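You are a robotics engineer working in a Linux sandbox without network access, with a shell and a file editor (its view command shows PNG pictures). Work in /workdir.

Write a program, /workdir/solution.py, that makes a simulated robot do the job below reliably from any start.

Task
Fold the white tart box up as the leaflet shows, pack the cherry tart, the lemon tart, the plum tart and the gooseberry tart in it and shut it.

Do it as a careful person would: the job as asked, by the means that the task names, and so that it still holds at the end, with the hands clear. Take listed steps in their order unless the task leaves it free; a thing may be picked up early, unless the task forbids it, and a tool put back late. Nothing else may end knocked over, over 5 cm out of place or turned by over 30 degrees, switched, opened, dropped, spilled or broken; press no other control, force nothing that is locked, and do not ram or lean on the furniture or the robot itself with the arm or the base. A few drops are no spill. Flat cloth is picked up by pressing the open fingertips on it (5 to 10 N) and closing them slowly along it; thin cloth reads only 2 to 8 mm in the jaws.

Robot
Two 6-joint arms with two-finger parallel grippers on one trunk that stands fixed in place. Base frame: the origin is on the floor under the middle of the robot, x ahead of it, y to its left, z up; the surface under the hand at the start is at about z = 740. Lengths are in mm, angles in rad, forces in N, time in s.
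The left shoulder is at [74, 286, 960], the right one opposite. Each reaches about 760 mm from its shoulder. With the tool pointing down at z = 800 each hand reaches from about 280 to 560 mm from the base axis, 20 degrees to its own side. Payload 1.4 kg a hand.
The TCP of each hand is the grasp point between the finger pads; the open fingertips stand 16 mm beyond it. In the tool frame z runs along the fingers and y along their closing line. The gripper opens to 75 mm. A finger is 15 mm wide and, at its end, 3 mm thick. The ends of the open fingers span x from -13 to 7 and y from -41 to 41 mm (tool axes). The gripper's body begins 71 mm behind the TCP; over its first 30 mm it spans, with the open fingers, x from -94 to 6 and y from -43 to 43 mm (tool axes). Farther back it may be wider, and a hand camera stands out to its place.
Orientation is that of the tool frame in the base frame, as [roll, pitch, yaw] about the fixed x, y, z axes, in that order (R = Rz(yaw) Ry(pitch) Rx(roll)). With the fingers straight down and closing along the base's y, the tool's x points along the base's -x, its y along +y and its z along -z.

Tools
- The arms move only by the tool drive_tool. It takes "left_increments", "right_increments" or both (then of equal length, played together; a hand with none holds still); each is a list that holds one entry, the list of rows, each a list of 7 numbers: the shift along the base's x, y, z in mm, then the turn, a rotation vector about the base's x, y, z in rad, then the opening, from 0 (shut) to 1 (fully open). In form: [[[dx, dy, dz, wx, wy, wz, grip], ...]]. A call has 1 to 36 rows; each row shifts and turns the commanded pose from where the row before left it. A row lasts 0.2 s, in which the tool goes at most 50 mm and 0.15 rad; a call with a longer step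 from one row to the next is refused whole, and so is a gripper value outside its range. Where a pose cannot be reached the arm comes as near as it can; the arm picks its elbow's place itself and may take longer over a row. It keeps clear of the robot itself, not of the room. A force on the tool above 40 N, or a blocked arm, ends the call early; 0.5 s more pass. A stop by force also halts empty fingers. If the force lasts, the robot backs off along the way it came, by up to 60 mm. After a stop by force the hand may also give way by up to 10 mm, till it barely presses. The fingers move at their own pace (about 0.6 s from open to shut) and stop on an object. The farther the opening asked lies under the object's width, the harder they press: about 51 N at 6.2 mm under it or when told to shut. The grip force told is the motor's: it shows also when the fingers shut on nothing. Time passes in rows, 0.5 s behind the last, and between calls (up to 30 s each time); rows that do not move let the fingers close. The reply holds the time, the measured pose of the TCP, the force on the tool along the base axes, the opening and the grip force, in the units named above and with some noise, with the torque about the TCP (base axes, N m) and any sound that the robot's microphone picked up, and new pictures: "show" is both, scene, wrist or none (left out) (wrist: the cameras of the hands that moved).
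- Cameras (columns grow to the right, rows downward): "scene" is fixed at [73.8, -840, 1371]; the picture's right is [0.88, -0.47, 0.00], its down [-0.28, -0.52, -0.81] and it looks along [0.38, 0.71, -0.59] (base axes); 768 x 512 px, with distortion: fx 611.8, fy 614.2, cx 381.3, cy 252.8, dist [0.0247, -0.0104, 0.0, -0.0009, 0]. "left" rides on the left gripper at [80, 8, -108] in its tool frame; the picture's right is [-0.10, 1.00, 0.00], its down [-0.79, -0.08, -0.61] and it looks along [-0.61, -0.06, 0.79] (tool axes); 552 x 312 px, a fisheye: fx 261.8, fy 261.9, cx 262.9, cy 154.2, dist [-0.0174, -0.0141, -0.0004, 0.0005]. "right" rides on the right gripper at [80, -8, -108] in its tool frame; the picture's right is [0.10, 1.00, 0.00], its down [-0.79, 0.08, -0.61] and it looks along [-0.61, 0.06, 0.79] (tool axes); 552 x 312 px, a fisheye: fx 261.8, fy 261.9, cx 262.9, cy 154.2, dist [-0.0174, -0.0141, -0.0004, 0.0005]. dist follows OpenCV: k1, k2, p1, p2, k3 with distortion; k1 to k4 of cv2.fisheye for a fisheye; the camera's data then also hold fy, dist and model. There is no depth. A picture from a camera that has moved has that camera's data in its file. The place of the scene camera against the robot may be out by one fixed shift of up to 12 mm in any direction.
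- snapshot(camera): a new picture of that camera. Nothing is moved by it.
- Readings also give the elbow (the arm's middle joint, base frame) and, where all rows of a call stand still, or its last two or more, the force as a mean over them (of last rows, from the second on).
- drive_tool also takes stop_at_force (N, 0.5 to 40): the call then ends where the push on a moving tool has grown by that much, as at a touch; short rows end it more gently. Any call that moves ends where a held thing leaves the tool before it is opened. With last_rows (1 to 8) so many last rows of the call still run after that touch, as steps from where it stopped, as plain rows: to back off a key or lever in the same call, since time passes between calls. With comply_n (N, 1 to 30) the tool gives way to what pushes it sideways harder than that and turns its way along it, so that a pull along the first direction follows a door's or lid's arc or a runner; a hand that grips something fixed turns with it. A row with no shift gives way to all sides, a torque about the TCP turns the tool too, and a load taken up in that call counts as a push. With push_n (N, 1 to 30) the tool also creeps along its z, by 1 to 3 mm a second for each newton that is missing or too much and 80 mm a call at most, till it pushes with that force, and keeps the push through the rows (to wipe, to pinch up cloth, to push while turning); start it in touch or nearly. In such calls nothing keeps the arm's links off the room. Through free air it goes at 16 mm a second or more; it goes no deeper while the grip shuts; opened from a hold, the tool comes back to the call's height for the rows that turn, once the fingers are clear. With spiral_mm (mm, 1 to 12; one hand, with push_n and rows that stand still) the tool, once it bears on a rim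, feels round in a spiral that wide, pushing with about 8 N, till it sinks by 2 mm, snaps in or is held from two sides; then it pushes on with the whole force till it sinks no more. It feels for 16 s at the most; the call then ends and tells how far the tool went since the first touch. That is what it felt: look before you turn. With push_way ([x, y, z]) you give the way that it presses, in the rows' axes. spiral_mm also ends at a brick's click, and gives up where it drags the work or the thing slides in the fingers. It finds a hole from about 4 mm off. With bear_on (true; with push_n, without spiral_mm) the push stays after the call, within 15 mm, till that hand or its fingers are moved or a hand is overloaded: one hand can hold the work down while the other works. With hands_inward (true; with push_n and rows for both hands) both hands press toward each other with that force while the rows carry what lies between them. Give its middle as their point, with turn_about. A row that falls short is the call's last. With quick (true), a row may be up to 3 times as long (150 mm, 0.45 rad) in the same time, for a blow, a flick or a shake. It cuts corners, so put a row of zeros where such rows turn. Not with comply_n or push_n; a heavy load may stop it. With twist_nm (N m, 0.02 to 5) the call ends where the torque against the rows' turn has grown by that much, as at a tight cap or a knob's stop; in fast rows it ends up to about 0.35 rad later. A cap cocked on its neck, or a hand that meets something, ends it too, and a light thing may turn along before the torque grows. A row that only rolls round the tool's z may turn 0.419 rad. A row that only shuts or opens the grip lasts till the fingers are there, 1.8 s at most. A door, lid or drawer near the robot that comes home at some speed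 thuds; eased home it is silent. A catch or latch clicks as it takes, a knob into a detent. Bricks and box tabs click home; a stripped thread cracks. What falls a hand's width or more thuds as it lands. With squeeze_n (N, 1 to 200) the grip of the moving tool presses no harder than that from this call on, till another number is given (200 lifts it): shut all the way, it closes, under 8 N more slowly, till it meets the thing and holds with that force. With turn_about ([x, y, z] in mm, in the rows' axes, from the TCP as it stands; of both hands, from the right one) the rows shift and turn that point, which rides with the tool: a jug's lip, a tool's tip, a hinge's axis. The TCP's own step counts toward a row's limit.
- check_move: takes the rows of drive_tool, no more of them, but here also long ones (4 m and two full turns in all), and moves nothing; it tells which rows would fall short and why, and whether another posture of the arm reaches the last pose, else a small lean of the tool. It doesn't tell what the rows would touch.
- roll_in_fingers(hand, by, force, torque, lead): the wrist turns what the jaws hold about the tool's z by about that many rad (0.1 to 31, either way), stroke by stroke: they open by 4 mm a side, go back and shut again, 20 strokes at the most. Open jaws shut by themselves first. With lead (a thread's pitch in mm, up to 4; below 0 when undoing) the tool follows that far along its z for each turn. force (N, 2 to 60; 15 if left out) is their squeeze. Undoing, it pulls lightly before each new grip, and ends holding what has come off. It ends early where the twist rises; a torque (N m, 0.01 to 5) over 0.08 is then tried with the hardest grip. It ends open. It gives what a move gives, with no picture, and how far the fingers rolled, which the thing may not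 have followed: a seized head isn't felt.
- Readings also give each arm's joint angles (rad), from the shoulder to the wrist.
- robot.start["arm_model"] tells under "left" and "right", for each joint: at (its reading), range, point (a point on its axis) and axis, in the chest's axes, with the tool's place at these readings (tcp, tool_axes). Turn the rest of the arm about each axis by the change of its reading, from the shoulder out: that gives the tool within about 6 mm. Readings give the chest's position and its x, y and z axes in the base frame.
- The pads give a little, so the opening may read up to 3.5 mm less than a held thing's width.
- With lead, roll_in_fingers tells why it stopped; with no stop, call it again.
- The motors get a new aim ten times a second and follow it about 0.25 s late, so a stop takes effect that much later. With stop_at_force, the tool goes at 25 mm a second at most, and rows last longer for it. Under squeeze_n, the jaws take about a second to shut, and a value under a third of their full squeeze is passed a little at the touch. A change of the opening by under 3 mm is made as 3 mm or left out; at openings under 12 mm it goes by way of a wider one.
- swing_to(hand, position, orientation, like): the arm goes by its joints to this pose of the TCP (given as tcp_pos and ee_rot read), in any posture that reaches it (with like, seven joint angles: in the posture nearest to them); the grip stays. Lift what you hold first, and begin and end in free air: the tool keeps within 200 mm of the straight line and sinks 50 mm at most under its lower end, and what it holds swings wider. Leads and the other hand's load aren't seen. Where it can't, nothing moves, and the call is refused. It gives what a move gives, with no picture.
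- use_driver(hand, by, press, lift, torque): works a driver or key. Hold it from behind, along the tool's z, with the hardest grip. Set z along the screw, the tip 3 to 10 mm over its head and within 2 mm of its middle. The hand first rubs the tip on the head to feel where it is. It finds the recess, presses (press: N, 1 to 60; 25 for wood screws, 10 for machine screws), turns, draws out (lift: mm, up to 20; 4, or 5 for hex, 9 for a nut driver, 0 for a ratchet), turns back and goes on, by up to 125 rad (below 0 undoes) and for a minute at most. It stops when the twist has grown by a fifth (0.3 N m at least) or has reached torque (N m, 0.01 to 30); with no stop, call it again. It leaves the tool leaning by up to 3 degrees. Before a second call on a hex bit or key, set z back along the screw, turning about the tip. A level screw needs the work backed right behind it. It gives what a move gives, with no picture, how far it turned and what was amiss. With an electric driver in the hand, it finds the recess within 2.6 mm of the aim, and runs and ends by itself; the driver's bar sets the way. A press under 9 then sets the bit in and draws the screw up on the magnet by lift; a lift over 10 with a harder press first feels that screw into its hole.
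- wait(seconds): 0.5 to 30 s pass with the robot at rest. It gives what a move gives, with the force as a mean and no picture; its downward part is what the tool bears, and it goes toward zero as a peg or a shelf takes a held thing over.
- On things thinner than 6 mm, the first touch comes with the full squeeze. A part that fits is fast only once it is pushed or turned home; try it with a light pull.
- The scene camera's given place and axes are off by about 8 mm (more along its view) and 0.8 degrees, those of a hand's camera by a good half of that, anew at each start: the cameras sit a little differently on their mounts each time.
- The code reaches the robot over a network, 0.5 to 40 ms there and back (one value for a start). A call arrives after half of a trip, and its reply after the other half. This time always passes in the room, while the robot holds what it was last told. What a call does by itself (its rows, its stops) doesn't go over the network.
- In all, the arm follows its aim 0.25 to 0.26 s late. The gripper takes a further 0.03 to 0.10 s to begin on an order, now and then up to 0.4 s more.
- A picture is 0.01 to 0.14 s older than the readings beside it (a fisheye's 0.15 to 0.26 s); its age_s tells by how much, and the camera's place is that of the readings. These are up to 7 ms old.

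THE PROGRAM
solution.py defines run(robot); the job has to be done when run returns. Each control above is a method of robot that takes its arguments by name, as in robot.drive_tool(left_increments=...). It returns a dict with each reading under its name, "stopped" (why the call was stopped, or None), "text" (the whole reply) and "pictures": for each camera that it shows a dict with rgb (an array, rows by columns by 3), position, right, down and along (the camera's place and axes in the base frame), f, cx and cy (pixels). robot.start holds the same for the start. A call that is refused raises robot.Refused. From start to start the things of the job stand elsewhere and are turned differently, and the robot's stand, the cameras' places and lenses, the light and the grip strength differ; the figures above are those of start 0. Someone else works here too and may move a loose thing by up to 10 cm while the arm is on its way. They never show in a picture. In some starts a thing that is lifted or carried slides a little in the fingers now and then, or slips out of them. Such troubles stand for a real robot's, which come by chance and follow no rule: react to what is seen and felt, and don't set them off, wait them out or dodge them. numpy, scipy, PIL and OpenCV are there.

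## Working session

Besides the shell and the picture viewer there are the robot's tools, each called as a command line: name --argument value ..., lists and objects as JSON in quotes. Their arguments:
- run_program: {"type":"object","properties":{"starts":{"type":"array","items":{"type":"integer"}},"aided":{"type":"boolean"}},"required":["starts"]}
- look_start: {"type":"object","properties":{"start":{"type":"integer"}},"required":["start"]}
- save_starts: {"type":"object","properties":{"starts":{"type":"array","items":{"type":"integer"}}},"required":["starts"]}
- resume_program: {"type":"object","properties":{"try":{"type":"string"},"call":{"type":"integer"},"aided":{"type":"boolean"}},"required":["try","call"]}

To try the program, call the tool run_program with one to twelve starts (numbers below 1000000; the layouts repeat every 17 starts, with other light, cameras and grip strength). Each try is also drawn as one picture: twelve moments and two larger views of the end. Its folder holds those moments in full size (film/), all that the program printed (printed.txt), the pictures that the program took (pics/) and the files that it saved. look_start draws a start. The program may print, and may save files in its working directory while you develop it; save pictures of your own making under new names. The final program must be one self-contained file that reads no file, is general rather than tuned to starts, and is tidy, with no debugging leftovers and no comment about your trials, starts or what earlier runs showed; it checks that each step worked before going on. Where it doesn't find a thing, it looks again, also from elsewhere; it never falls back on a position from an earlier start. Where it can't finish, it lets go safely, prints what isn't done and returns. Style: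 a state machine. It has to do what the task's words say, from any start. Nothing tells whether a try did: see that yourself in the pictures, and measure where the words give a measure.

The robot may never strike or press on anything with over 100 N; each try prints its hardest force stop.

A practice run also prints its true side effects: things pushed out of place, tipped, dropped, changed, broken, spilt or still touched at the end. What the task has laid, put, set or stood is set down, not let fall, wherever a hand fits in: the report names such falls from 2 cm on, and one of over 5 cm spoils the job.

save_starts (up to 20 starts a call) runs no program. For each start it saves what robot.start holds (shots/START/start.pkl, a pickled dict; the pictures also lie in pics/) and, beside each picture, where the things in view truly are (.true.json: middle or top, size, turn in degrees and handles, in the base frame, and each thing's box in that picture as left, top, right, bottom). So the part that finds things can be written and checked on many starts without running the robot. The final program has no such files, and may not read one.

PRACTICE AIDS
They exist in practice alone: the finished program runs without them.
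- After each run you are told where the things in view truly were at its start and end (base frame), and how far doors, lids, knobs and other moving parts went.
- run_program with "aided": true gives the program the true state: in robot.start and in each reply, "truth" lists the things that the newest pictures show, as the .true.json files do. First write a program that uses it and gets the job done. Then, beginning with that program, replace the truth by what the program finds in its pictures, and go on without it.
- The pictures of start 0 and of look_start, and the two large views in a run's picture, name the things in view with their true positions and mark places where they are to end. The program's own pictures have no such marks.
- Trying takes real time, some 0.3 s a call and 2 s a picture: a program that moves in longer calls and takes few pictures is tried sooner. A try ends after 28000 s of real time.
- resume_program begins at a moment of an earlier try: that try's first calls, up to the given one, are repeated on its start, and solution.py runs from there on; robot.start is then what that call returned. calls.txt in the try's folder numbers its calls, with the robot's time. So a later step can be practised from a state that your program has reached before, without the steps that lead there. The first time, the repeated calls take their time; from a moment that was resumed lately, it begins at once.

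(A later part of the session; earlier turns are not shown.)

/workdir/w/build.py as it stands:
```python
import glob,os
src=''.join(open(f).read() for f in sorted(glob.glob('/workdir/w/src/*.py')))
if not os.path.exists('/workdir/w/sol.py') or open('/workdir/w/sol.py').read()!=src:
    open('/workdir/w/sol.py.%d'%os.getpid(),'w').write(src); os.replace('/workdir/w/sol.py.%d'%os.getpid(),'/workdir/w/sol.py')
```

```bash
cd /workdir/w; cat src/f_steps.py
```

```text
# ---------------------------------------------------------------- the steps

DRAG_SHARE = 0.6
TOUCH = 2.3
LOCKED = {'front': (90, 2), 'rim': (81, 2), 'inner': (99, 2), 'near side': (89, 2), 'far side': (89, 2),
          'near front ear': (90, 2), 'far front ear': (90, 2)}
SPRUNG = [{'front': (front, 6), 'rim': (rim, 3), 'inner': (inner, 6)}
          for front in (18, 34, 52) for rim, inner in ((3, 33), (5, 58), (36, 72))]
TUCKED = {'back': (87, 2), 'lid': (85, 4), 'flap': (93, 3)}
OPEN_LIDS = [{'back': (back, 7), 'lid': (lid, 7), 'flap': (flap, 8)}
             for back in (28, 44, 60, 75) for lid in (14, 30, 46, 62) for flap in (50, 78)]


class Folder(Worker):
    """The steps of the job. Each makes one attempt, and tells whether the step is seen to be done."""

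    def __init__(self, robot):
        super().__init__(robot)
        self.goal = None
        self.bite, self.bitten, self.topped_up = None, Counter(), Counter()
        self.presses = self.lid_presses = 0
        self.tucked = False
        self.grasp_pitch = 0

    def find_things(self):
        box = self.box
        self.survey(200, 44)
        for hand, v in (('right', -150), ('left', 20)):
            self.park(other(hand))
            for yaw, height in ((25, 110), (-15, 60)):
                way = Way(box.at(-30, v, height), box.R @ ori(yaw * self.arms[hand].side, 10), OPEN)
                self.go({hand: self.above(hand, way, height)})
                box.see_carton(hand, self.view(hand))
        self.find_tarts(chart=True)
        nearest = np.clip(self.table.edge + 92, 369, 416)
        self.goal = min((vec(nearest + x, y, TABLE) for x in range(0, 34, 11) for y in range(-25, 36, 15)), key=self.drawback)
        return True

    def needs_drag(self, goal):
        """The blank is still flat, and lies too far off for a side to be raised."""
        origin = self.box.origin
        return (not handles(self.box) and np.linalg.norm((goal - origin)[:2]) > 45
                and (origin[0] > 495 or self.cramped or self.bitten.total() > 8))

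    def sweep(self, goal):
        """The carton's edges on its way to a place, where it stands square to the robot. A drag does not turn it."""
        box, unturned = self.box, DRAG_SHARE * self.needs_drag(goal)
        return np.array([box.moved(k * (goal - box.origin), -np.interp(k, (unturned, 1), (0, box.yaw))).marks()
                         for k in np.linspace(0, 1, 12)])

    def in_the_way(self, goal):
        sweep = self.sweep(goal)
        away = lambda foot: np.linalg.norm(sweep - foot, axis=2).min(1) - TART_RADIUS
        return [name for name, foot in self.table.tarts.items()
                if not self.in_carton(foot) and (away(foot)[-1] < 30 or away(foot)[2:].min() < 8)]

    def drawback(self, goal):
        """What speaks against working at a place: the arms' reach, the leaflet and the tarts."""
        return (abs(goal[0] - 380) / 15 + max(0, goal[0] - 402) / 5 + abs(goal[1] - 5) / 30 + len(self.in_the_way(goal))
                + max(0, 50 - self.table.from_leaflet(self.sweep(goal)[-1]).min()) / 8)

    def misplaced(self):
        if not handles(self.box):
            return self.needs_drag(self.goal)
        off = np.linalg.norm((self.goal - self.box.origin)[:2]) + 2.5 * abs(self.box.yaw)
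        return off > (8 if self.cramped else 42) or bool(self.cramped and self.in_the_way(self.goal))

    def grip_card(self, plan, ways, **pace):
        """Shuts the jaws on a panel. If there is none between them, the folds that it hangs on are in doubt."""
        hand, box = plan.hand, self.box
        self.settle({hand: plan.near})
        self.follow({hand: ways}, squeeze_n=CARD_SQUEEZE, **pace)
        if plan.panel and not 1 < self.arms[hand].opening < 8:
            self.follow({hand: [plan.near] * 3 + [plan.hover]}, step=12)
            for fold in FOLDS:
                if fold.index in PANELS[plan.panel].chain and not (self.locked() and fold.name in LOCKED):
                    box.expect(fold.name, box[fold.name], 10, (max(box[fold.name] - 45, 0), 105))
            raise Upset

    def lead(self, plan, seconds):
        """Takes a panel in the jaws, leads it on, and holds it there till its crease has set."""
        self.grip_card(plan, plan.take)
        self.follow({plan.hand: plan.work}, step=10)
        self.robot.wait(seconds=seconds)
        self.release(plan)

    def move_carton(self):
        """Sets aside a tart that is in the way or, once none is, slides the carton to its place."""
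        for name in self.in_the_way(self.goal)[:1]:
            return self.move_tart(name, self.asides)
        return self.carry_carton() if handles(self.box) else self.drag_blank()

    def drag_blank(self):
        box = self.box
        shift = DRAG_SHARE * (self.goal - box.origin) * (1, 1, 0)
        plan = self.choose(drags(box, shift))
        hand = plan.hand
        self.park(other(hand))
        self.go({hand: plan.hover._replace(opening=OPEN)})
        self.look(hand)
        plan = Drag(box, shift, *plan.variant)
        self.grip_card(plan, plan.take, step=6)
        self.push_along(hand, plan.work, 11)
        box.origin = box.origin + shift - self.arms[hand].shortfall(plan.work[-1])[0] * (1, 1, 0)
        self.release(plan)
        box.loosen(shift=10, yaw=4)
        self.cramped = False
        self.look(hand)

    def carry_carton(self):
        box = self.box
        plan = self.choose(carries(box, self.goal))
        hand = plan.hand
        self.park(other(hand))
        self.go({hand: plan.hover})
        self.look(hand)
        plan = Carry(box, self.goal, *plan.variant)
        self.follow({hand: [plan.hover, blend(plan.near, plan.hover, 0.6)]})
        self.grip_card(plan, plan.take)
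        self.follow({hand: plan.work}, step=10, twist=0.04)
        self.settle({hand: plan.work[-1]})
        self.release(plan, 15)
        box.origin, box.R = self.goal + (box.origin[2] - TABLE) * Z, turn(Z, -box.yaw) @ box.R
        box.loosen(shift=8, yaw=4, folds=1)
        self.cramped = False
        self.look(hand)

    def crease(self, names, wanted):
        """Bites a panel over, unless it already stands up by itself.

        A bite that gains nothing gives way to another, and a panel that stays just short is let be in the end.
        """
        box, plan = self.box, self.bite
        plan = Bite(box, plan.name, *plan.variant) if plan and plan.name in names else None
        fresh = lambda plan: self.bitten[plan.attempt] < 3 or self.cramped
        if not plan or self.room(plan) < 12 or not fresh(plan):
            plan = self.choose(filter(fresh, group) for group in bites(box, [plan.name] if plan else names))
        self.bite, name, hand = plan, plan.name, plan.hand
        self.park(other(hand))
        self.go({hand: plan.hover})
        self.look(hand)
        start = reach_and_bend(box, name)[1]
        if start > wanted - 2 * self.topped_up[name, wanted]:
            return True
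        plan = Bite(box, name, *plan.variant)
        if self.room(plan) < 0 or not fresh(plan):
            return False
        self.bitten[plan.attempt] += 1
        self.topped_up[name, wanted] += start > wanted - 8
        self.follow({hand: [plan.hover]})
        self.settle({hand: plan.near})
        bent = self.follow({hand: plan.land}, step=8) and self.follow({hand: plan.work}, step=8, squeeze_n=plan.squeeze)
        if bent and (plan.reached > 120 or name == 'rim'):
            self.robot.wait(seconds=25)
        if not (bent and self.follow({hand: plan.leave}, step=10, squeeze_n=200)):
            self.back_off({hand: plan.leave[-1]})
        box.loosen(shift=5, yaw=2, folds=0.5)
        rest = max(start, rest_angle(plan.reached))
        if name == 'rim':
            box.expect('rim', 0.1 * rest, 3)
            box.expect('inner', 0.9 * rest, 8, (-3, 0.9 * rest + 18))
        else:
            box.expect(name, rest, 10, (max(start - 27, 0), rest + 18))
        return False

    def raise_side(self, name):
        return self.box[name] > 78 and not self.box.ranges or self.crease([name], 78)

    @contextlib.contextmanager
    def team_up(self, helpers, groups):
        """One hand presses the carton down, and the other comes to where its work begins."""
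        box, (hold, plan) = self.box, self.choose_pair(helpers, groups)
        self.park(plan.hand)
        self.go({hold.hand: hold.hover})
        self.look(hold.hand)
        hold, stood = type(hold)(box, *hold.variant), {name: box[name] for name in hold.touched}
        self.follow({hold.hand: [hold.hover, blend(hold.near, hold.hover, 0.55)]})
        self.grip_card(hold, hold.take, step=6, twist=0.05)
        for name in stood:
            box.expect(name, 90, 2)
        try:
            self.go({plan.hand: plan.hover})
            yield hold, plan
        finally:
            self.release(hold, 15)
            box.loosen(shift=3, yaw=1.5, folds=1)
            for name, angle in stood.items():
                box.expect(name, angle, 3)

    def fold_ear(self, name):
        box = self.box
        if box[name] > 80 and not box.ranges:
            return True
        places = {'left': (40, 112, 170), 'right': (-40, -120, -230)}
        with self.team_up(lambda hand: holds(box, hand, places[hand]), ear_twists(box, name)) as (_, plan):
            hand = plan.hand
            self.look(hand)
            plan = EarTwist(box, name, *plan.variant)
            self.follow({hand: [plan.hover, plan.near._replace(at=plan.near.at + 30 * Z)]})
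            self.lead(plan, 20)
        box.expect(name, 85, 10, (0, 110))
        self.look(hand)
        self.topped_up[name] += 1
        return box[name] > 83 - 3 * self.topped_up[name]

    def lift(self, wall, places):
        """Raises a wall by a panel that hangs on it."""
        box = self.box
        with self.team_up(lambda hand: holds(box, hand, places, 15), lifts(box, wall)) as (_, plan):
            hand = plan.hand
            self.look(hand)
            plan = Lift(box, wall, *plan.variant)
            self.follow({hand: [plan.hover, blend(plan.near, plan.hover, 0.55)]})
            self.lead(plan, 15)
        return plan

    def raise_front(self):
        box = self.box
        if box['front'] < 20:
            rest, inner = self.lift('front', (-30, -50)).rest, box['inner']
            box.guesses = [{'front': (front, 4), 'rim': (box['rim'], 2), 'inner': (bent, 6)} for front, bent in (
                (rest, min(inner, 0.4 * inner + 32)), (rest / 2, inner), (box['front'], inner))]
            self.view_front()
        return box['front'] >= 20

    def view_front(self):
        """Looks at the front wall from outside and above, where its three folds can be told apart."""
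        box = self.box
        self.park('right')
        self.go({'left': self.above('left', Way(box.at(-50, 185, 0), box.R @ turn(X, -42) @ ori(0, -5), OPEN), 100)})
        self.look('left')

    def crease_back(self):
        box = self.box
        if box['back'] < 10:
            plan = self.lift('back', (20, 35))
            wing = plan.panel
            box.expect('back', plan.rest, 8, (0, 48))
            box.expect(wing, box[wing], 8, (box[wing] - 24, box[wing] + 9))
            self.look(plan.hand)
        return box['back'] >= 10

    def lock_front(self):
        """The side that leans out more is held upright, which gives the front wall a firm stop."""
        box = self.box
        if self.locked():
            return True
        sides = [name for name in SIDES if box[name] < min(box[side] for side in SIDES) + 1.5]
        with self.team_up(lambda hand: braces(box, sides, hand), wall_rolls(box)) as (brace, plan):
            hand = plan.hand
            self.look(hand)
            plan = WallRoll(box, *plan.variant)
            if not (self.roll_wall(plan) and self.follow({brace.hand: [brace.ease]}) and self.press_tabs(plan)):
                self.open_up(hand)
                self.back_off({hand: plan.leave[-1]})
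        if self.clicks > 1:
            box.guesses = [LOCKED]
            self.look(hand)
        else:
            box.guesses = [LOCKED] + SPRUNG
            self.view_front()
        return self.locked()

    def locked(self):
        """The front wall stands by itself, and its tabs have clicked or will go no deeper."""
        return self.box['front'] > 80 and (self.clicks > 1 or self.presses > 2)

    def roll_wall(self, plan):
        """Rolls the inner wall down and pinches it, again and again until the hand has sunk right over the wall."""
        hand = plan.hand
        if plan.stand:
            self.clicks = self.presses = 0
        self.follow({hand: [plan.hover._replace(opening=45)] * 2})
        self.settle({hand: plan.near})
        going = self.push_along(hand, plan.stand, 12, squeeze_n=CARD_SQUEEZE)
        for first in (0, 1, 1, 1):
            going = going and self.push_along(hand, plan.roll[first:], 18) and self.insist({hand: plan.pinch}, step=8)
            if self.arms[hand].shortfall(plan.pinch[0])[0][2] > -9:
                break
        return going

    def press_tabs(self, plan):
        """Presses on the rim while the jaws ease their hold on the walls, until both tabs have clicked."""
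        hand = plan.hand
        self.presses += 1
        going = self.insist({hand: plan.tilt}, step=8, twist=0.06)
        for way in plan.press:
            if going and self.clicks < 2:
                going = self.insist({hand: [way] * 5})
        return going and self.insist({hand: plan.tilt[:1]}) and self.insist({hand: plan.leave}, step=12, squeeze_n=200)

    def raise_lid(self):
        box = self.box
        if box['back'] > 34:
            return True
        leaning = lambda hand: [hold for hold in holds(box, hand, (45,), 15) if abs(hold.variant[4]) > 20]
        with self.team_up(leaning, lid_pushes(box, False)) as (_, plan):
            plan = LidPush(box, False, *plan.variant)
            self.follow({plan.hand: [plan.hover, plan.near] + plan.work + [plan.home]}, step=12)
            self.robot.wait(seconds=25)
            self.release(plan, 15)
        box.guesses = [{'back': (back, 7), 'lid': (15, 8)} for back in (44, 54, 32, 18)]
        self.park(plan.hand)
        self.view_inside()
        return box['back'] > 34

    def view_inside(self):
        self.park('right')
        self.go({'left': self.above('left', Way(self.box.at(10, 30, 0), self.box.R @ ori(-60, 0), OPEN), 135)})
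        self.count_packed('left', self.look('left'))

    def asides(self, name, arm, pitch):
        """Ways to set a tart down on bare table, off the carton's path and apart from the other tarts."""
        foot, spots = self.table.tarts[name], self.table.free_spots(50)[::7]
        others = [at for key, at in self.table.tarts.items() if key != name] + [arm.root]
        spots = spots[(cdist(spots, self.sweep(self.goal)[:, ::4].reshape(-1, 3)).min(1) > TART_RADIUS + 55)
                      & (cdist(spots, others).min(1) > 105)]
        reach = np.linalg.norm((spots - arm.root)[:, :2], axis=1)
        cost = np.linalg.norm(spots - foot, axis=1) + 2 * np.maximum(np.abs(reach - 400 - 1.5 * pitch) - 50, 0)
        return [plan for spot in spots[np.argsort(cost)[:30:6]] for plan in grasps(spot, name, arm, pitch, OPEN, (0,))]

    def slots(self, name, arm, pitch):
        """Ways to set a tart down in a slot that no other tart is in."""
        others = [foot for key, foot in self.table.feet().items() if key != name] + [arm.root]
        feet = [foot for foot in map(self.box.at, SLOTS) if cdist([foot], others).min() > 2 * TART_RADIUS + 1]
        return [plan for foot in feet for plan in boxed_grasps(self.box, foot, name, arm, pitch)]

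    def tart_moves(self, name, places):
        """Pairs of a grasp and a way to set the tart down, with the hand as upright as its reach allows.

        A tart that takes a very slanted hand is only brought nearer.
        """
        foot = self.table.tarts[name]
        arm = self.arms['left' if foot[1] > self.box.origin[1] else 'right']
        for pitch in (5, 18, -12, 30, 40, 50, 58):
            takes = self.ranked(boxed_grasps(self.box, foot, name, arm, pitch) if self.in_carton(foot)
                                else grasps(foot, name, arm, pitch, OPEN))
            puts = self.ranked((places if pitch < 45 else self.asides)(name, arm, pitch)) if takes else []
            yield [(min(takes[0][0], room), (takes[0][1], put)) for room, put in puts[:1]]

    def move_tart(self, name, places):
        take, put = self.accept(self.tart_moves(name, places), 14)
        if self.pick_up(take):
            self.set_down(put)

    def pick_up(self, take):
        """Lifts a tart, unless it turns out to stand elsewhere or higher than it was thought to.

        Fingertips that touch the table would stick and then shut with a jerk, so such a grasp is given up.
        """
        name, hand, arm, tarts = take.tart, take.hand, self.arms[take.hand], self.table.tarts
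        self.park(other(hand))
        self.go({hand: take.hover})
        if self.spot_tart(hand, name) > 25:
            return None
        take = type(take)(tarts[name], *take.variant)
        self.settle({hand: take.near})
        if take.variant[3] < 35 and self.spot_tart(hand, name) > 12:
            return None
        take = type(take)(tarts[name], *take.variant)
        self.follow({hand: [take.near]})
        self.settle({hand: take.down})
        if arm.borne < TOUCH:
            self.follow({hand: [arm.here()._replace(opening=0)] * 12}, squeeze_n=TART_SQUEEZE)
        if arm.borne >= TOUCH:
            tarts[name] = take.foot + np.clip(2.5 - arm.shortfall(take.down)[0][2], 2.5, 7) * Z
            self.follow({hand: [arm.here()._replace(opening=take.down.opening)] * 4 + [take.near]})
            return None
        arm.holding, self.grasp_pitch = name, take.variant[3]
        del tarts[name]
        self.check_grip(arm)
        self.follow({hand: [take.down._replace(at=take.down.at + 25 * Z)]}, step=12)
        return take

    def let_down(self, hand, way):
        """Eases the held tart onto what is under it, and opens the jaws."""
        arm = self.arms[hand]
        self.check_grip(arm)
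        self.settle({hand: way._replace(at=way.at + 6 * Z)})
        self.follow({hand: [way] * 3}, step=3)
        if np.linalg.norm(arm.shortfall(way)[0]) > 12:
            raise Upset
        arm.holding = None
        self.follow({hand: [way] * 4})

    def check_grip(self, arm):
        """Waits for the jaws to come to rest on the tart; upsets the step if it is not between them."""
        for _ in range(5):
            if 36 < arm.opening < 56 and arm.grip > 0.7:
                return
            self.follow({arm.name: [arm.here()] * 5})
        self.dropped[arm.holding], arm.holding = arm.tcp * (1, 1, 0) + TABLE * Z, None
        self.follow({arm.name: [arm.here()._replace(opening=OPEN)] * 4})
        raise Upset

    def set_down(self, put):
        box, name, hand, arm = self.box, put.tart, put.hand, self.arms[put.hand]
        boxed, spot = self.in_carton(put.foot), (put.foot - box.origin) @ box.R
        self.park(other(hand))
        self.check_grip(arm)
        over = put.hover if boxed else put.near
        self.carry(hand, over)
        self.check_grip(arm)
        self.go({hand: over})
        view = self.look(hand) if boxed else self.view(hand)
        put = Grasp(box.at(spot) if boxed else put.foot, *put.variant, self.grip_point(hand, view))
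        self.follow({hand: [put.hover if boxed else put.near]})
        self.settle({hand: put.near})
        self.let_down(hand, put.down)
        self.follow({hand: [put.near, put.hover]}, step=15)
        self.table.tarts[name] = put.foot
        if boxed:
            self.view_inside()
        else:
            self.spot_tart(hand, name)

    def grip_point(self, hand, view):
        """Where the middle of the held tart's top is in the tool's frame."""
        arm = self.arms[hand]
        tcp, R = arm.forward(arm.true_joints())[:2]
        foot, score = self.table.match(hand, view, arm.holding, tcp + R @ GRIP - TART_HEIGHT * Z, 24)
        slid = (foot + TART_HEIGHT * Z - tcp) @ R - GRIP
        return GRIP + unit(slid) * max(0, np.linalg.norm(slid) - 4) * (score > 0.5)

    def flip_places(self, name, arm, pitch):
        """Ways to set a tart down where the hand has room to lean both ways."""
        spots = self.table.free_spots(50)[::19]
        spots = spots[np.argsort(np.linalg.norm(spots - vec(370, 440 * arm.side, TABLE), axis=1))[:8]]
        return [plan for spot in spots for plan in grasps(spot, name, arm, pitch, OPEN, (0,))]

    def turn_over(self, name):
        """Sets a tart that lies face down on its base again, after taking it to where there is room for that."""
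        free = self.table.free_spots(38)
        options = self.ranked(plan for plan in flips(self.table.tarts[name], name)
                              if cdist([plan.landing], free).min() < 2 * CELL)
        if not options or options[0][0] < 10 - 5 * self.topped_up[name]:
            self.topped_up[name] += 1
            return self.move_tart(name, self.flip_places)
        plan = self.pick_up(options[0][1])
        if plan:
            self.follow({plan.hand: plan.tip}, twist=0.08)
            self.let_down(plan.hand, plan.on_edge)
            self.follow({plan.hand: [plan.on_edge] * 5 + [plan.leave]}, step=15)

    def pack(self):
        """Sees to one more tart: first one that stands askew in the carton, then the farthest, last one face down."""
        tarts, upturned = self.table.tarts, self.table.upturned
        reach = lambda foot: min(np.linalg.norm(foot - arm.root) for arm in self.arms.values())
        name = max(tarts, key=lambda name: (name not in upturned, self.in_carton(tarts[name]), reach(tarts[name])),
                   default=None)
        if name in upturned:
            self.turn_over(name)
        elif name:
            self.move_tart(name, self.slots)
        return len(self.table.packed) == len(FILLINGS)

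    def lid_down(self):
        return self.box['back'] + self.box['lid'] > 160

    def shut(self):
        """Sees from behind how the lid stands; tucks it in if it is open, and else presses it home."""
        box = self.box
        box.guesses = [{}] + [TUCKED] * self.tucked + OPEN_LIDS
        self.park('left')
        self.go({'right': self.lookout('right', *box.at(20, -250, 0)[:2], -10, 0)})
        self.look('right')
        self.park('right')
        return self.press_lid() if self.lid_down() else self.tuck_lid()

    def tuck_lid(self):
        box = self.box
        stop, push = self.choose_pair(lambda hand: stops(box, hand), lid_pushes(box, True))
        tuck = self.choose(tucks(box))
        self.go({stop.hand: stop.hover})
        self.look(stop.hand)
        stop, push, tuck = Stop(box, *stop.variant), LidPush(box, True, *push.variant), Tuck(box, *tuck.variant)
        self.follow({stop.hand: [stop.hover, stop.near]})
        self.settle({stop.hand: stop.press})
        self.go({push.hand: push.hover})
        going = (self.follow({push.hand: [push.near] + push.work[:4]}, step=12)
                 and self.push_along(push.hand, push.work[4:] + [push.home], 7))
        self.release(stop, 20)
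        if going:
            self.swing({tuck.hand: tuck.hover._replace(at=tuck.hover.at + 50 * box.R @ Y)})
            self.follow({tuck.hand: [tuck.hover]})
            self.settle({tuck.hand: tuck.near})
            backing = lambda way: push.home._replace(force=box.R @ Y * max(0, -way.force @ box.R @ Y - 1))
            all(self.follow({tuck.hand: [way], push.hand: [backing(way)]}, step=6) for way in tuck.work)
        self.release(push, 15)
        if going:
            self.release(tuck)
        self.follow({h: [self.above(h, arm.here(), 230)] for h, arm in self.arms.items()})
        box.loosen(shift=6, yaw=2, folds=1)
        self.tucked, self.lid_presses = True, 0

    def press_lid(self):
        """Presses the lid till it is seen to lie level; a tart that shows means that it is not down after all."""
        box = self.box
        self.go({'left': self.above('left', Way(box.at(-65, 65, 0), box.R @ ori(0, 0), OPEN), 150)})
        box.guesses = [{'back': (88, 1.5), 'lid': (lid, 3), 'flap': (180 - lid, 3)} for lid in (84, 89, 94)]
        view = self.look('left')
        if any(self.table.match('left', view, name, box.at(0, 0, CARD), 75)[1] > 0.4 for name in FILLINGS):
            self.tucked = False
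            box.expect('lid', 15, 20)
            return False
        if self.lid_presses and box['back'] + box['lid'] > 179 - 2 * self.lid_presses and box.fit > SURE_FIT:
            return True
        plan = self.choose(lid_presses(box))
        self.follow({plan.hand: [plan.hover, plan.near]})
        self.push_along(plan.hand, plan.work, 12)
        self.robot.wait(seconds=25)
        self.release(plan)
        box.loosen(shift=2, yaw=1)
        self.lid_presses += 1


# ---------------------------------------------------------------- the state machine

# The main line of states: what each is to do, the step with its arguments, and how often it may be tried.
STATES = [('find the things', Folder.find_things, (), 2),
          ('raise a side', Folder.crease, (SIDES, 50), 30),
          *[('raise the ' + name, Folder.raise_side, (name,), 30) for name in SIDES],
          *[('fold in the ' + name, Folder.fold_ear, (name,), 6) for name in EARS],
          ('crease the inner wall', Folder.crease, (['rim'], 58), 30),
          ('raise the front wall', Folder.raise_front, (), 6),
          ('lock the front wall', Folder.lock_front, (), 6),
          *[('fold the ' + name, Folder.crease, ([name], 83), 30) for name in WINGS],
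          ('fold the flap', Folder.crease, (['flap'], 45), 30),
          ('crease the back wall', Folder.crease_back, (), 6),
          ('raise the lid', Folder.raise_lid, (), 5),
          ('pack the tarts', Folder.pack, (), 36),
          ('shut the lid', Folder.shut, (), 14)]
DETOURS = {'find the carton again': 30, 'put the tart down': 8, 'find the tarts': 9, 'bring the carton within reach': 20}


class Job(Folder):
    """Goes through STATES in their order, by way of a detour whenever the carton or a tart is out of place."""

    def __init__(self, robot):
        super().__init__(robot)
        self.stage = 0
        self.tries = Counter()

    def next_state(self):
        carrying = [arm for arm in self.arms.values() if arm.holding]
        if self.stage and not self.carton_seen:
            return 'find the carton again', Job.survey, (140, 28)
        if carrying:
            return 'put the tart down', Job.put_down, (carrying[0],)
        if self.stage and len(self.table.feet()) < len(FILLINGS):
            return 'find the tarts', Job.seek_tarts, ()
        if self.stage and not (self.box.ranges or self.lid_down()) and self.misplaced():
            return 'bring the carton within reach', Job.move_carton, ()
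        return STATES[self.stage][:3]

    def seek_tarts(self):
        if self.box['back'] > 34:
            self.view_inside()
        if len(self.table.feet()) < len(FILLINGS):
            self.find_tarts()

    def put_down(self, arm, anywhere=False):
        """Sets down a tart that is still in the hand: in the carton if that can be done, or else on the table."""
        pitch = self.grasp_pitch
        self.table.tarts[arm.holding] = arm.tcp * (1, 1, 0) + TABLE * Z
        anywhere |= self.box['back'] < 34 or arm.holding in self.table.upturned or self.tries['put the tart down'] > 3
        groups = [self.slots, self.asides][anywhere:]
        put = self.choose(places(arm.holding, arm, pitch) for places in groups)
        del self.table.tarts[arm.holding]
        self.set_down(put)

    def advance(self):
        name, step, arguments = self.next_state()
        self.tries[name] += 1
        if self.tries[name] > DETOURS.get(name, STATES[self.stage][3]):
            raise Trouble('could not ' + name)
        try:
            if step(self, *arguments) and name not in DETOURS:
                self.stage, self.cramped = self.stage + 1, False
        except Upset:
            self.withdraw()
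        if self.carton_seen and step is not Job.survey:
            self.false_alarms = 0

    def work(self):
        try:
            while self.stage < len(STATES):
                self.advance()
            print('The box is folded, packed and shut.')
        except (Trouble, self.robot.Refused) as trouble:
            print('Stopped: %s. Not done: %s.' % (trouble, ', '.join(state[0] for state in STATES[self.stage:])))
        self.withdraw()
        for hand, arm in self.arms.items():
            with contextlib.suppress(Upset):
                if arm.holding:
                    self.put_down(arm, anywhere=True)
            self.park(hand)


def run(robot):
    Job(robot).work()
```

```bash
cd /workdir/w; cat x20.py; cat harness.py; ls /workdir/runs | tail -60 | tr '\n' ' '
```

```text
from harness import *
run,n0,n1=sys.argv[1],int(sys.argv[2]),int(sys.argv[3])
run=run.replace('s','_start')
for n,name,k,r in calls(run):
    if n0<=n<=n1:
        hs=[h for h in HANDS if h+'_increments' in k] or [k.get('camera')]
        o='#%d %s t%.1f '%(n,name[:5],r.get('t',0))
        for h in hs:
            if h in HANDS and h+'_tcp_pos' in r:
                o+='%s rows%d ask%.0f tcp%s F%s w%.1f g%.1f '%(h[0],len(k.get(h+'_increments',[[]])[0]),75*k[h+'_increments'][0][-1][6] if h+'_increments' in k else -1,np.array(r[h+'_tcp_pos']),np.array(r[h+'_force']),r[h+'_opening'],r[h+'_grip_force'])
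        o+=str({a:b for a,b in k.items() if 'incre' not in a and a not in('show','camera')})+str(r.get('heard') or '')+str(r.get('stopped') or '')
        for t in r.get('truth') or []:
            if t['name'].endswith(' tart') and sys.argv[4] in t['name']: o+=' %s %s tilt%s yaw%s'%(t['name'][:3],t['centre'],t.get('tilt'),t.get('yaw'))
        print(o)
import sys,os,pickle,time,copy,glob,traceback
sys.path.insert(0,'/workdir/w'); exec(open('/workdir/w/build.py').read())
import sol
from sol import *
np.set_printoptions(suppress=True,precision=1,linewidth=220)
SH={'right side':'near side','left side':'far side','right front ear':'near front ear','left front ear':'far front ear','right back ear':'near back ear','left back ear':'far back ear','front wall':'front','wall top':'rim','inner wall':'inner','back wall':'back','lid':'lid','right lid wing':'near wing','left lid wing':'far wing','lid flap':'flap'}
AB={n:''.join(w[0] for w in n.split()).upper() if ' ' in n else n[:2] for n in PANELS}
LOG=[None]
def log(*a,**k):
    if LOG[0]: print(*a,**k,file=LOG[0],flush=True)
    else: print(*a,**k)
class Tap:
    mute=()
    def __init__(s,robot,n=0):
        s.robot=robot; s.start=robot.start; s.Refused=robot.Refused; s.n=n; s.T={}; s.fresh=set(); s.fake=type(robot).__name__=='Fake'; s.t=0
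        s.f=open('tap.pkl','wb'); s.note('start',{},robot.start)
        if not s.fake: LOG[0]=open('log.txt','w')
    def note(s,name,k,r):
        if r.get('truth'): s.fresh=set()
        for t in r.get('truth') or []:
            n=t['name'].replace('white tart box','').strip() or 'box'; n=SH.get(n,n); s.T[n]=t; s.fresh.add(n)
        pickle.dump((s.n,name,k,{a:b for a,b in r.items() if a!='pictures'}),s.f); s.f.flush(); s.r=r; s.t=r.get('t',s.t)
        ex=[l for l in r.get('text','').split('\n') if l and not l.startswith(('t:','left_','right_','chest','left joints','right joints','pictures','stops so far','stopped in'))]
        if name=='drive_tool' and (ex or r.get('stopped')): log('    #%d >>'%s.n,r.get('stopped') or '',' | '.join(ex)[:200])
    def __getattr__(s,name):
        f=getattr(s.robot,name)
        def call(**k):
            s.n+=1; r=f(**k); s.note(name,k,r); return r
        return call
    def true(s,box=None,tol=0):
        b=s.T.get('box'); o=''
        if b:
            y=(b['yaw'])%360-180; c=np.array(b['centre'][:2])-turn(Z,y)[:2,1]*1.8
            o='(%.0f %.0f y%d%s)'%(*c,y,' tilt%d'%b['tilt'] if b['tilt'] else '')
        if box is not None: o+=' d(%+.0f %+.0f %+.1f)'%(*(box.origin[:2]-c),box.yaw-y) if b else ' est(%.0f %.0f %.1f)'%(*box.origin[:2],box.yaw)
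        last=s.__dict__.setdefault('shown',{})
        for n in list(PANELS)[1:]:
            t=s.T[n]['now'] if n in s.fresh else None; e=box[n] if box is not None else t or 0
            if abs(e-last.get(n,(0,0))[0])>3 or t is not None and (abs(t-last.get(n,(0,0))[1])>3 or abs(t-e)>5) or tol<0 and abs(e)>2:
                o+=' %s=%s'%(AB[n],'?' if t is None else '%.0f'%t)+('/%.0f'%e if box is not None else '')+('!' if t is not None and abs(t-e)>7 else ''); last[n]=e,e if t is None else t
        return o
    def peek(s,box=None,tag=''):
        s.snapshot(camera='scene'); log('    #%d %s'%(s.n,tag),s.true(box))
def save(job,tap):
    if tap.fake: return
    job.robot=None; pickle.dump(job,open('ck_%d.pkl'%tap.n,'wb')); job.robot=tap
def ck(run,n): return pickle.load(open(glob.glob('/workdir/runs/%s*/ck_%d.pkl'%(run,n))[0],'rb'))
def load(run,n,robot):
    job=ck(run,n); job.robot=Tap(robot,n); job.box.tap=None; job.__dict__.setdefault('dropped',{}); job.table.__dict__.setdefault('upturned',set()); job.table.__dict__.setdefault('slant',0); job.__dict__.setdefault('false_alarms',0); job.box.__dict__.setdefault('glimpses',{})
    if job.robot.fake: robot.adopt(job)
    TAP[0]=job.robot; return job
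def fresh(robot):
    TAP[0]=Tap(robot); return Job(TAP[0])
TAP=[None]
def calls(run):
    f=open(glob.glob('/workdir/runs/%s*/tap.pkl'%run)[0] if not os.path.exists('/workdir/runs/%s/tap.pkl'%run) else '/workdir/runs/%s/tap.pkl'%run,'rb')
    while True:
        try: yield pickle.load(f)
        except EOFError: return
def wrap(cls,name):
    def deco(f):
        old=getattr(cls,name); setattr(cls,name,lambda s,*a,**k:f(old,s,*a,**k))
    return deco
@wrap(Rig,'view')
def _(old,j,hand):
    v=old(j,hand); t=j.robot
    if not t.fake: pickle.dump((t.n,hand,j.box,t.r['pictures'][hand],dict(t.T),set(t.fresh)),open('look_%d.pkl'%t.n,'wb'))
    return v
SHARES=[]
@wrap(Tracker,'trial')
def _(old,b,*a):
    r=old(b,*a); SHARES.append(r[:2]); return r
@wrap(Tracker,'see_carton')
def _(old,b,hand,view,*a):
    SHARES.clear(); r=old(b,hand,view,*a)
    if TAP[0]: log('    #%d %s %s%s'%(TAP[0].n,hand[0],'q' if r else 'FAIL','/'.join('%.2f'%x[0] for x in (SHARES if len(SHARES)<8 else [max(SHARES,key=lambda x:x[1]),SHARES[0],SHARES[1]]))),TAP[0].true(b))
    return r
@wrap(Worker,'accept')
def _(old,j,options,enough):
    seen=[]
    def spy():
        for g in options: g=list(g); seen.extend(g); yield g
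    try: r=old(j,spy(),enough)
    except Upset: log('    NO PLAN'); raise
    fmt=lambda p:'%s%s'%(getattr(p,'name',''),tuple(round(x) if isinstance(x,float) else x for x in p.variant))
    log('    room %.0f'%max(x[0] for x in seen),*[fmt(p).replace("'","").replace(', ',',') for p in (r if isinstance(r,tuple) else [r])]); return r
def tarts(j):
    T=j.robot.T; o=''
    for n,f in j.table.feet().items():
        t=T.get(n+' tart'); o+=' %s%s'%(n[0].upper() if n in j.table.packed else n[0]+'~'*(n in j.table.upturned),'(%.0f %.0f)'%tuple(f[:2]))
        if t and n+' tart' in j.robot.fresh:
            o+='d(%+.0f %+.0f)'%tuple(f[:2]-t['centre'][:2])+(' tilt%d'%t['tilt'] if t['tilt'] else '')
            if j.in_carton(f) and 'box' in T: o+='in(%.0f %.0f z%.0f)'%tuple((vec(*t['centre'])-T['box']['centre'])@turn(Z,T['box']['yaw']-180)+(0,1.8,0))
    return o
for nm in ('find_tarts','spot_tart','count_packed'):
    @wrap(Worker,nm)
    def _(old,j,*a,nm=nm,**k):
        try: return old(j,*a,**k)
        finally: log('    #%d %s'%(j.robot.n,nm),tarts(j))
@wrap(Folder,'grip_point')
def _(old,j,hand,view):
    r=old(j,hand,view); log('    grip',r,'w%.1f'%j.arms[hand].opening); return r
@wrap(Worker,'carry')
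def _(old,j,hand,goal):
    f=j.follow; seen=[]
    j.follow=lambda p,**k:(seen.append(p),f(p,**k))[1]
    try: r=old(j,hand,goal)
    finally: del j.follow
    log('    carry',*(['(%.0f %.0f %.0f)'%tuple((w.at-j.box.origin)@j.box.R) for w in seen[0][hand][1:-1]] if seen else ['NO ROUTE'])); return r
STOP=[99]
@wrap(Job,'advance')
def _(old,j):
    if j.stage>=STOP[0]: raise Trouble('dev stop')
    save(j,j.robot); log('#%d t%.0f %s'%(j.robot.n,j.robot.t,j.next_state()[0]))
    if j.stage==1 and not j.tries['raise a side']: log('    goal',j.goal,'edge',j.table.edge,'%.2f'%j.table.slant,'in way',j.in_the_way(j.goal))
    old(j)
@wrap(Worker,'withdraw')
def _(old,j):
    e=sys.exc_info()
    if e[0]: log('    UPSET in',' < '.join(f.name for f in traceback.extract_tb(e[2])[::-1][:4]))
    old(j)
def finish(j):
    t=j.robot; save(j,t)
    if not t.fake:
        j.park('right'); j.go({'left':j.lookout('left',*j.box.at(0,70,0)[:2],-30,5)}); t.snapshot(camera='left'); log('END #%d t%.0f'%(t.n,t.t),t.true(j.box,-1)); j.park('left')
def start_no(): return int(os.getcwd().split('start')[-1])
def angles(t,cams=('left',),tag=''):
    for c in cams: t.snapshot(camera=c)
    log('    #%d %s'%(t.n,tag),' '.join('%s=%.0f'%(AB[n],t.T[n]['now']) for n in ('front','rim','inner','near side','far side','near front ear','far front ear') if n in t.fresh))
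098_start10 098_start15 098_start16 098_start2 098_start21 098_start22 098_start24 098_start28 098_start29 098_start31 098_start45 098_start8 099_start24 100_start24 101_start24 102_start101 102_start102 103_start103 103_start104 103_start105 103_start106 103_start107 103_start108 103_start109 103_start110 103_start111 103_start112 103_start113 103_start114 104_start112 105_start111 106_start111 107_start111 108_start111 109_start111 110_start111 111_start105 111_start108 111_start111 111_start112 111_start113 111_start115 111_start116 111_start117 111_start118 111_start119 111_start129 111_start130 112_start108 112_start116 112_start119 112_start120 112_start121 112_start123 112_start124 112_start126 112_start127 112_start129 112_start131 112_start146 
```

```bash
cd /workdir/w; cat src/e_job.py src/c_move.py
```

```text
# ---------------------------------------------------------------- planning and looking

def gap(a, b):
    """The least distance between the hulls of the two arms, each in several postures."""
    return (cdist(a.reshape(-1, 3), b.reshape(-1, 3))
            - np.tile(HULL_RADIUS, len(a))[:, None] - np.tile(HULL_RADIUS, len(b))).min()


def beyond(*parts):
    return np.linalg.norm(np.maximum(parts, 0), axis=0)


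CARD_SQUEEZE, TART_SQUEEZE = 28, 3
TRAVEL_HEIGHTS, CARRY_HEIGHTS = (110, 165, 220, 275), (48, 85)
APPROACHES = ([[spot] for spot in ((0, 150), (90, 150), (-90, 150), (150, 30), (-150, 30), (175, -30))]
              + [[(u, -250), (u, v)] for u in (150, 175, 200, 225, -150, -175) for v in (-90, -20)])
CARTON_LOOKOUTS = ((400, 190), (340, 230), (440, 170))
TABLE_LOOKOUTS = ((350, 200, -10, -20), (260, 300, 0, -20), (450, 380, 0, 20), (400, 230, -10, 0),
                  (350, 420, 15, -20), (480, 250, 0, 30), (380, 300, -25, 10))


class Worker(Rig):
    """Chooses among plans, travels between them, and looks for the carton and the tarts."""

    def __init__(self, robot):
        super().__init__(robot)
        self.carton_seen = False
        self.cramped = False
        self.false_alarms = 0
        self.rounds = 0
        self.dropped = {}

    def clearance(self, arm, hulls, touched=(), tart=None):
        """The least distance from an arm in these postures to its shoulder, the leaflet, the tarts and the carton."""
        x, y, z = np.moveaxis(hulls, -1, 0)
        gaps = [self.table.from_leaflet(hulls) + 15,
                beyond(np.hypot(x - arm.root[0], y - arm.root[1]) - 62, 860 - z) + 99 * (HULL_LINK > 0),
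                z - TABLE + 99 * (HULL[:, 5] != 0) + 8]
        gaps += [beyond(np.hypot(x - foot[0], y - foot[1]) - TART_RADIUS, z - foot[2] - TART_HEIGHT) + 6
                 for name, foot in self.table.feet().items() if name != tart]
        return min((np.array(gaps) - HULL_RADIUS).min(), self.box.gap(hulls, touched))

    def room(self, plan):
        """The least margin, roughly in mm, that a plan keeps to the arm's limits and to what is around."""
        arm, least, hulls, told = self.arms[plan.hand], 40, [], []
        for way in plan.ways():
            q, torque, room = arm.solve(way)
            pins = way.force[2] < -4 and way.at[2] < TABLE + 15
            least = min(least, room, self.table.from_edge(way.at) - 9 if pins else room)
            if least < 0:
                return least
            hulls.append(arm.hull(q, way.opening))
            told += [arm.hull(arm.told(q, torque), way.opening)] if torque.any() else []
        plan.hulls = np.array(hulls + told)
        trunk = beyond(plan.hulls[..., 0] - 170, np.abs(plan.hulls[..., 2] - 825) - 40) - HULL_RADIUS
        return min(least, trunk.min(), self.clearance(arm, np.array(hulls), plan.touched, getattr(plan, 'tart', None)))

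    def ranked(self, plans):
        return sorted((x for x in ((self.room(p), p) for p in plans) if x[0] > 0), key=lambda x: -x[0])

    def accept(self, options, enough):
        """The best option of the first group that has one with room enough, or else the best of all."""
        most, best = 0, None
        for group in options:
            most, best = max([(most, best)] + list(group), key=lambda x: x[0])
            if most > enough:
                break
        if not best:
            self.cramped = True
            raise Upset
        return best

    def choose(self, groups, enough=12):
        return self.accept((self.ranked(group) for group in groups), enough)

    def choose_pair(self, helpers, groups, enough=12):
        """Plans for a helping hand and a working hand that leave room for each other."""
        helping = functools.cache(lambda hand: self.ranked(helpers(hand)))
        return self.accept(([(min(room, spare, gap(helper.hulls, plan.hulls)), (helper, plan))
                             for room, plan in self.ranked(group)[:6] for spare, helper in helping(other(plan.hand))]
                            for group in groups), enough)

    def above(self, hand, way, height):
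        """The way point lifted to a height, and drawn back as far as the arm needs for that."""
        way = way._replace(at=way.at + Z * max(0, TABLE + height - way.at[2]), force=np.zeros(3))
        inward = unit((self.arms[hand].root - way.at) * (1, 1, 0))
        for back, lean in sorted(itertools.product(range(0, 130, 10), range(0, 41, 4)), key=lambda x: x[0] + 3 * x[1]):
            drawn = way._replace(at=way.at + back * inward, R=turn(np.cross(Z, inward), lean) @ way.R)
            if self.arms[hand].solve(drawn)[2] > 6:
                return drawn
        return way

    def passage(self, hand, start, goal):
        """The two ends of a swing that is high enough to clear the carton."""
        arm, options = self.arms[hand], []
        for height in TRAVEL_HEIGHTS:
            ends = [self.above(hand, way, height) for way in (start, goal)]
            hulls = [arm.hull(q, OPEN) for q in np.linspace(*(arm.solve(way)[0] for way in ends), 14)]
            options.append((self.box.gap(np.array(hulls), ()), ends))
            if options[-1][0] > 32:
                break
        return max(options, key=lambda x: x[0])[1]

    def go(self, goals):
        now = {h: self.arms[h].here(goals[h].point) for h in goals}
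        if any(np.linalg.norm(now[h].at - g.at) > 45 or np.linalg.norm(rotvec(now[h].R @ g.R.T)) > 0.5
               for h, g in goals.items()):
            ends = {h: self.passage(h, now[h], g) for h, g in goals.items()}
            self.follow({h: [ends[h][0]] for h in goals})
            self.swing({h: ends[h][1] for h in goals})
        laden = any(arm.holding for arm in self.arms.values())
        self.follow({h: [g, g] for h, g in goals.items()}, squeeze_n=TART_SQUEEZE if laden else 200)

    def routes(self, hand, goal, height):
        """Routes at this height: to a place on the table, or to the carton's side and only there up and over it."""
        start = self.arms[hand].here(goal.point)
        low = lambda way: self.above(hand, way._replace(at=way.at * (1, 1, 0)), height)
        if not self.in_carton(goal.at):
            yield Route(hand, [start, low(start), low(goal), goal])
        for spots, yaw in itertools.product(APPROACHES, range(-90, 121, 30)):
            vias = [low(start._replace(at=self.box.at(*spot, 0), R=turn(Z, yaw) @ start.R)) for spot in spots]
            yield Route(hand, [start, low(start), *vias, self.above(hand, vias[-1], goal.at[2] - TABLE - 25), goal])

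    def carry(self, hand, goal):
        """Takes a tart along low and over the table, by the shortest route that keeps it off the carton and the others."""
        things = np.vstack([self.box.marks()] + [foot + 25 * Z for foot in self.table.feet().values()])
        away = np.r_[[42] * len(OWNER), [60] * len(self.table.feet())]
        for slack, height in itertools.product((0, 5, 9), CARRY_HEIGHTS * (not self.in_carton(self.arms[hand].tcp))):
            for route in sorted(self.routes(hand, goal, height), key=lambda route: route.length):
                line = np.array([way.at for way in route.ways()])
                inland = self.table.from_edge(line)
                if (inland.min() > min(30, inland[0], inland[-1]) - 1 and (cdist(line, things) > away - slack).all()
                        and self.room(route) > max(0, 5 - slack) and self.box.gap(route.hulls, ()) > 12 - slack):
                    return self.follow({hand: route.corners})

    def park(self, *hands):
        goals = {h: Way(vec(290, 400 * arm.side, 960), ori(0, 10), OPEN) for h, arm in self.arms.items()
                 if h in hands and (arm.tcp[2] < 950 or arm.tcp[1] * arm.side < 350)}
        if goals:
            self.go(goals)

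    def open_up(self, *hands):
        """Opens the jaws where they are, so that they take no card along."""
        self.follow({h: [self.arms[h].here()._replace(opening=max(AJAR, self.arms[h].asked))] * 4 for h in hands})

    def withdraw(self):
        """Lifts the hands off whatever they are at."""
        self.open_up(*HANDS)
        self.follow({h: [self.above(h, arm.here(), 110)] for h, arm in self.arms.items()})

    def release(self, plan, step=12):
        """Takes a hand off its work, whatever stops it on the way."""
        if not self.follow({plan.hand: plan.leave}, step=step):
            self.open_up(plan.hand)
            self.back_off({plan.hand: plan.leave[-1]})

    def back_off(self, goals):
        """Takes hands that were stopped into free air, and finds out where their commands stand."""
        self.swing(goals)
        self.settle(goals)

    def lookout(self, hand, x, y, yaw, pitch):
        arm = self.arms[hand]
        for height in (200, 250, 300):
            way = self.above(hand, Way(vec(x, y, TABLE), ori(yaw * arm.side, pitch), OPEN), height)
            if self.box.gap(arm.hull(arm.solve(way)[0], OPEN)[None], ()) > 60:
                break
        return way

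    def look(self, hand):
        """Finds the carton in a picture; upsets the step if it is not about where it was thought to be.

        The oftener it was missed and then found unmoved, the poorer a picture of it will do.
        """
        box, view = self.box, self.view(hand)
        before = copy.copy(box)
        if not box.see_carton(hand, view, GOOD_FIT - 0.2 * self.false_alarms):
            box.search({hand: view}, 70, 16)
            if not box.see_carton(hand, view, CLEAR_FIT):
                box.origin, box.R = before.origin, before.R
                self.carton_seen = False
        if not self.carton_seen or np.linalg.norm(box.origin - before.origin) > 30 or abs(box.yaw - before.yaw) > 10:
            raise Upset
        return view

    def survey(self, reach, twist):
        """Finds the carton anew, from high up and with every hand that is free."""
        box, arms = self.box, {h: arm for h, arm in self.arms.items() if not arm.holding}
        for x, y in CARTON_LOOKOUTS:
            self.go({h: self.lookout(h, x, box.at(0, -60, 0)[1] + y * arm.side, -10, 0) for h, arm in arms.items()})
            views, before = {h: self.view(h) for h in arms}, copy.copy(box)
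            box.search(views, reach, twist)
            self.carton_seen = any([box.see_carton(h, views[h]) for h in arms])
            if self.carton_seen:
                unmoved = np.linalg.norm(box.origin - before.origin) < 8 and abs(box.yaw - before.yaw) < 3
                self.false_alarms = unmoved * (self.false_alarms + 1)
                return self.park(*arms)
            box.origin, box.R = before.origin, before.R
        raise Trouble('the carton is not to be seen')

    def find_tarts(self, chart=False):
        """Looks over the table from more and more places, until all tarts that are not packed have been seen.

        One that has left the jaws may lie face down near there; a fair view of its filling counts for more than that.
        """
        table, best = self.table, {}
        wanted = [name for name in FILLINGS if name not in table.packed]
        aside, self.rounds = (0, 1, -1)[self.rounds % 3], self.rounds + 1
        table.upturned.clear()
        for count, (x, y, yaw, pitch) in enumerate(TABLE_LOOKOUTS):
            self.go({h: self.lookout(h, x, (y + 45 * abs(aside)) * a.side, yaw + 20 * aside, pitch)
                     for h, a in self.arms.items()})
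            for hand in HANDS:
                view = self.view(hand)
                if chart:
                    table.chart(hand, view)
                for name in wanted:
                    sightings = [(*table.match(hand, view, name, vec(480, 0, TABLE), 620), False)]
                    if name in self.dropped:
                        foot, score = table.match(hand, view, None, self.dropped[name], 220)
                        sightings.append((foot, 0.27 + score / 4, True))
                    for foot, score, upturned in sightings:
                        if score > best.get(name, (0.4,))[0]:
                            best[name] = score, foot, upturned
            if count >= 3 * chart and len(best) == len(wanted) and min(seen[0] for seen in best.values()) > 0.65:
                break
        table.tarts = {name: foot for name, (_, foot, _) in best.items()}
        table.upturned = {name for name, (_, _, upturned) in best.items() if upturned}
        self.park(*HANDS)

    def spot_tart(self, hand, name):
        """Finds a tart near its known place in a new picture; gives how far it was from there."""
        table, view = self.table, self.view(hand)
        before = table.tarts.pop(name)
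        foot, score = table.match(hand, view, name, before, 130)
        shift = np.linalg.norm(foot - before)
        if score < (0.15 if shift < 25 else 0.4):
            raise Upset
        table.tarts[name] = foot
        if name in table.upturned:
            self.dropped[name] = foot
        return shift

    def in_carton(self, foot):
        return np.abs((foot - self.box.origin) @ self.box.R)[:2].max() < 75

    def count_packed(self, hand, view):
        """Notes which tarts stand in their slots, and where the others in the carton are.

        They may stand farther from their slots once no more room is needed for another.
        """
        box, table, spots = self.box, self.table, {}
        for name in FILLINGS:
            foot, score = table.match(hand, view, name, box.at(0, 0, CARD), 75)
            if score > 0.28 and self.in_carton(foot):
                table.packed.pop(name, None)
                table.tarts[name], spots[name] = foot, (foot - box.origin) @ box.R
        for name, spot in spots.items():
            if cdist([spot], SLOTS).min() < (12 if len(spots) == len(FILLINGS) else 9):
                table.packed[name] = spot
                del table.tarts[name]


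# ---------------------------------------------------------------- moving

def between(a, b, step, twist):
    """How many rows it takes from one way point to the next."""
    return max(1, int(np.ceil(max(
        np.linalg.norm(b.at - a.at) / step, np.linalg.norm(rotvec(b.R @ a.R.T)) / twist,
        np.linalg.norm(b.force - a.force) / 2.5))))


def blend(a, b, share):
    return Way(a.at + (b.at - a.at) * share, rot(rotvec(b.R @ a.R.T) * share) @ a.R, b.opening,
               a.force + (b.force - a.force) * share, b.point)


def by_point(way, point):
    """The same way point, told by another spot of the tool."""
    return way._replace(at=way.at + way.R @ (point - way.point), point=point)


class Rig:
    """The robot's two arms and cameras."""

    def __init__(self, robot):
        self.robot = robot
        self.arms = {h: Arm(h, robot.start) for h in HANDS}
        self.box = Tracker(self.arms, robot.start)
        self.table = Table(self.box)
        self.clicks = 0
        self.slipped = False

    def take(self, reply):
        for arm in self.arms.values():
            arm.read(reply)
        self.clicks += str(reply.get('heard')).count('click')
        return reply

    def drive(self, ways, **options):
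        """Drives one row to each way point; tells whether all were played."""
        rows = {h: [] for h in ways}
        for i in range(max(len(w) for w in ways.values())):
            steps = {h: self.arms[h].row(w[min(i, len(w) - 1)]) for h, w in ways.items()}
            parts = 1 + int(max(max(np.linalg.norm(s[:3]) / 49, np.linalg.norm(s[3:6]) / 0.148) for s in steps.values()))
            for h, step in steps.items():
                rows[h] += [np.r_[step[:6] / parts, step[6]].tolist()] * parts
        for first in range(0, len(rows[h]), 36):
            calls = {h + '_increments': [rows[h][first:first + 36]] for h in ways}
            reply = self.take(self.robot.drive_tool(**calls, show='none', **options))
            if reply['stopped'] or 'out of reach' in reply['text']:
                self.halt(ways, reply['stopped'])
                return False
        return True

    def halt(self, moving, reason):
        """A stop leaves both hands slack, so one that was pressing takes that up again."""
        pressing = {h: [arm.here()] for h, arm in self.arms.items() if reason and h not in moving and arm.force.any()}
        for h in HANDS if reason else moving:
            self.arms[h].let_go()
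        if pressing:
            self.follow(pressing)
        self.slipped = 'left the tool' in str(reason)

    def follow(self, paths, step=30.0, twist=0.11, **options):
        """Takes the hands along straight lines through their way points, in step with each other."""
        rows = {h: [] for h in paths}
        now = {h: self.arms[h].here() for h in paths}
        for i in range(max(len(p) for p in paths.values())):
            goals = {h: p[min(i, len(p) - 1)] for h, p in paths.items()}
            now = {h: by_point(now[h], goals[h].point) for h in paths}
            count = max(between(now[h], goals[h], step, twist) for h in paths)
            for h in paths:
                rows[h] += [blend(now[h], goals[h], (k + 1) / count) for k in range(count)]
            now = goals
        return self.drive(rows, **options)

    def insist(self, paths, **options):
        """Follows way points, and does so again if it was only the card slipping in the jaws that stopped it."""
        for _ in range(3):
            if self.follow(paths, **options):
                return True
            if not self.slipped:
                break
        return False

    def push_along(self, hand, ways, most, **options):
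        """Follows way points against a load, pushing harder, up to `most`, wherever the tool falls short."""
        extra = np.zeros(3)
        for way in ways:
            for _ in range(3):
                force = way.force + extra
                force *= min(1, most / (np.linalg.norm(force) + 1e-6))
                if not self.insist({hand: [way._replace(force=force)]}, step=8, **options):
                    return False
                miss, wanting = self.arms[hand].shortfall(way)
                extra = force - way.force + 0.7 * wanting * min(1, 5 / np.linalg.norm(wanting))
                if np.linalg.norm(miss) < 5:
                    break
        return True

    def swing(self, goals):
        """Takes the hands to their goals by even turns of the joints."""
        ends = {h: (self.arms[h].aim + self.arms[h].offset, self.arms[h].solve(g)[0]) for h, g in goals.items()}
        pace = vec(0.06, 0.06, 0.07, 0.09, 0.11, 0.11)
        count = 1 + int(max(np.linalg.norm((b - a) / pace) for a, b in ends.values()))
        return self.drive({h: [Way(*self.arms[h].forward(q)[:2], goals[h].opening, point=np.zeros(3))
                               for q in np.linspace(a, b, count + 1)[1:]] for h, (a, b) in ends.items()})

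    def view(self, hand):
        view = View(self.robot.snapshot(camera=hand)['pictures'][hand], self.box.screens(hand, self.table.in_slots().values()))
        self.box.forget_play(hand)
        self.box.see_fingers(hand, view)
        return view

    def settle(self, goals):
        """Brings hands that are in free air right to their way points."""
        self.follow({h: [goal] for h, goal in goals.items()})
        for _ in range(3):
            if max([self.arms[h].correct() for h in goals]) < 1.0:
                break
            self.drive({h: [goal] for h, goal in goals.items()})
```

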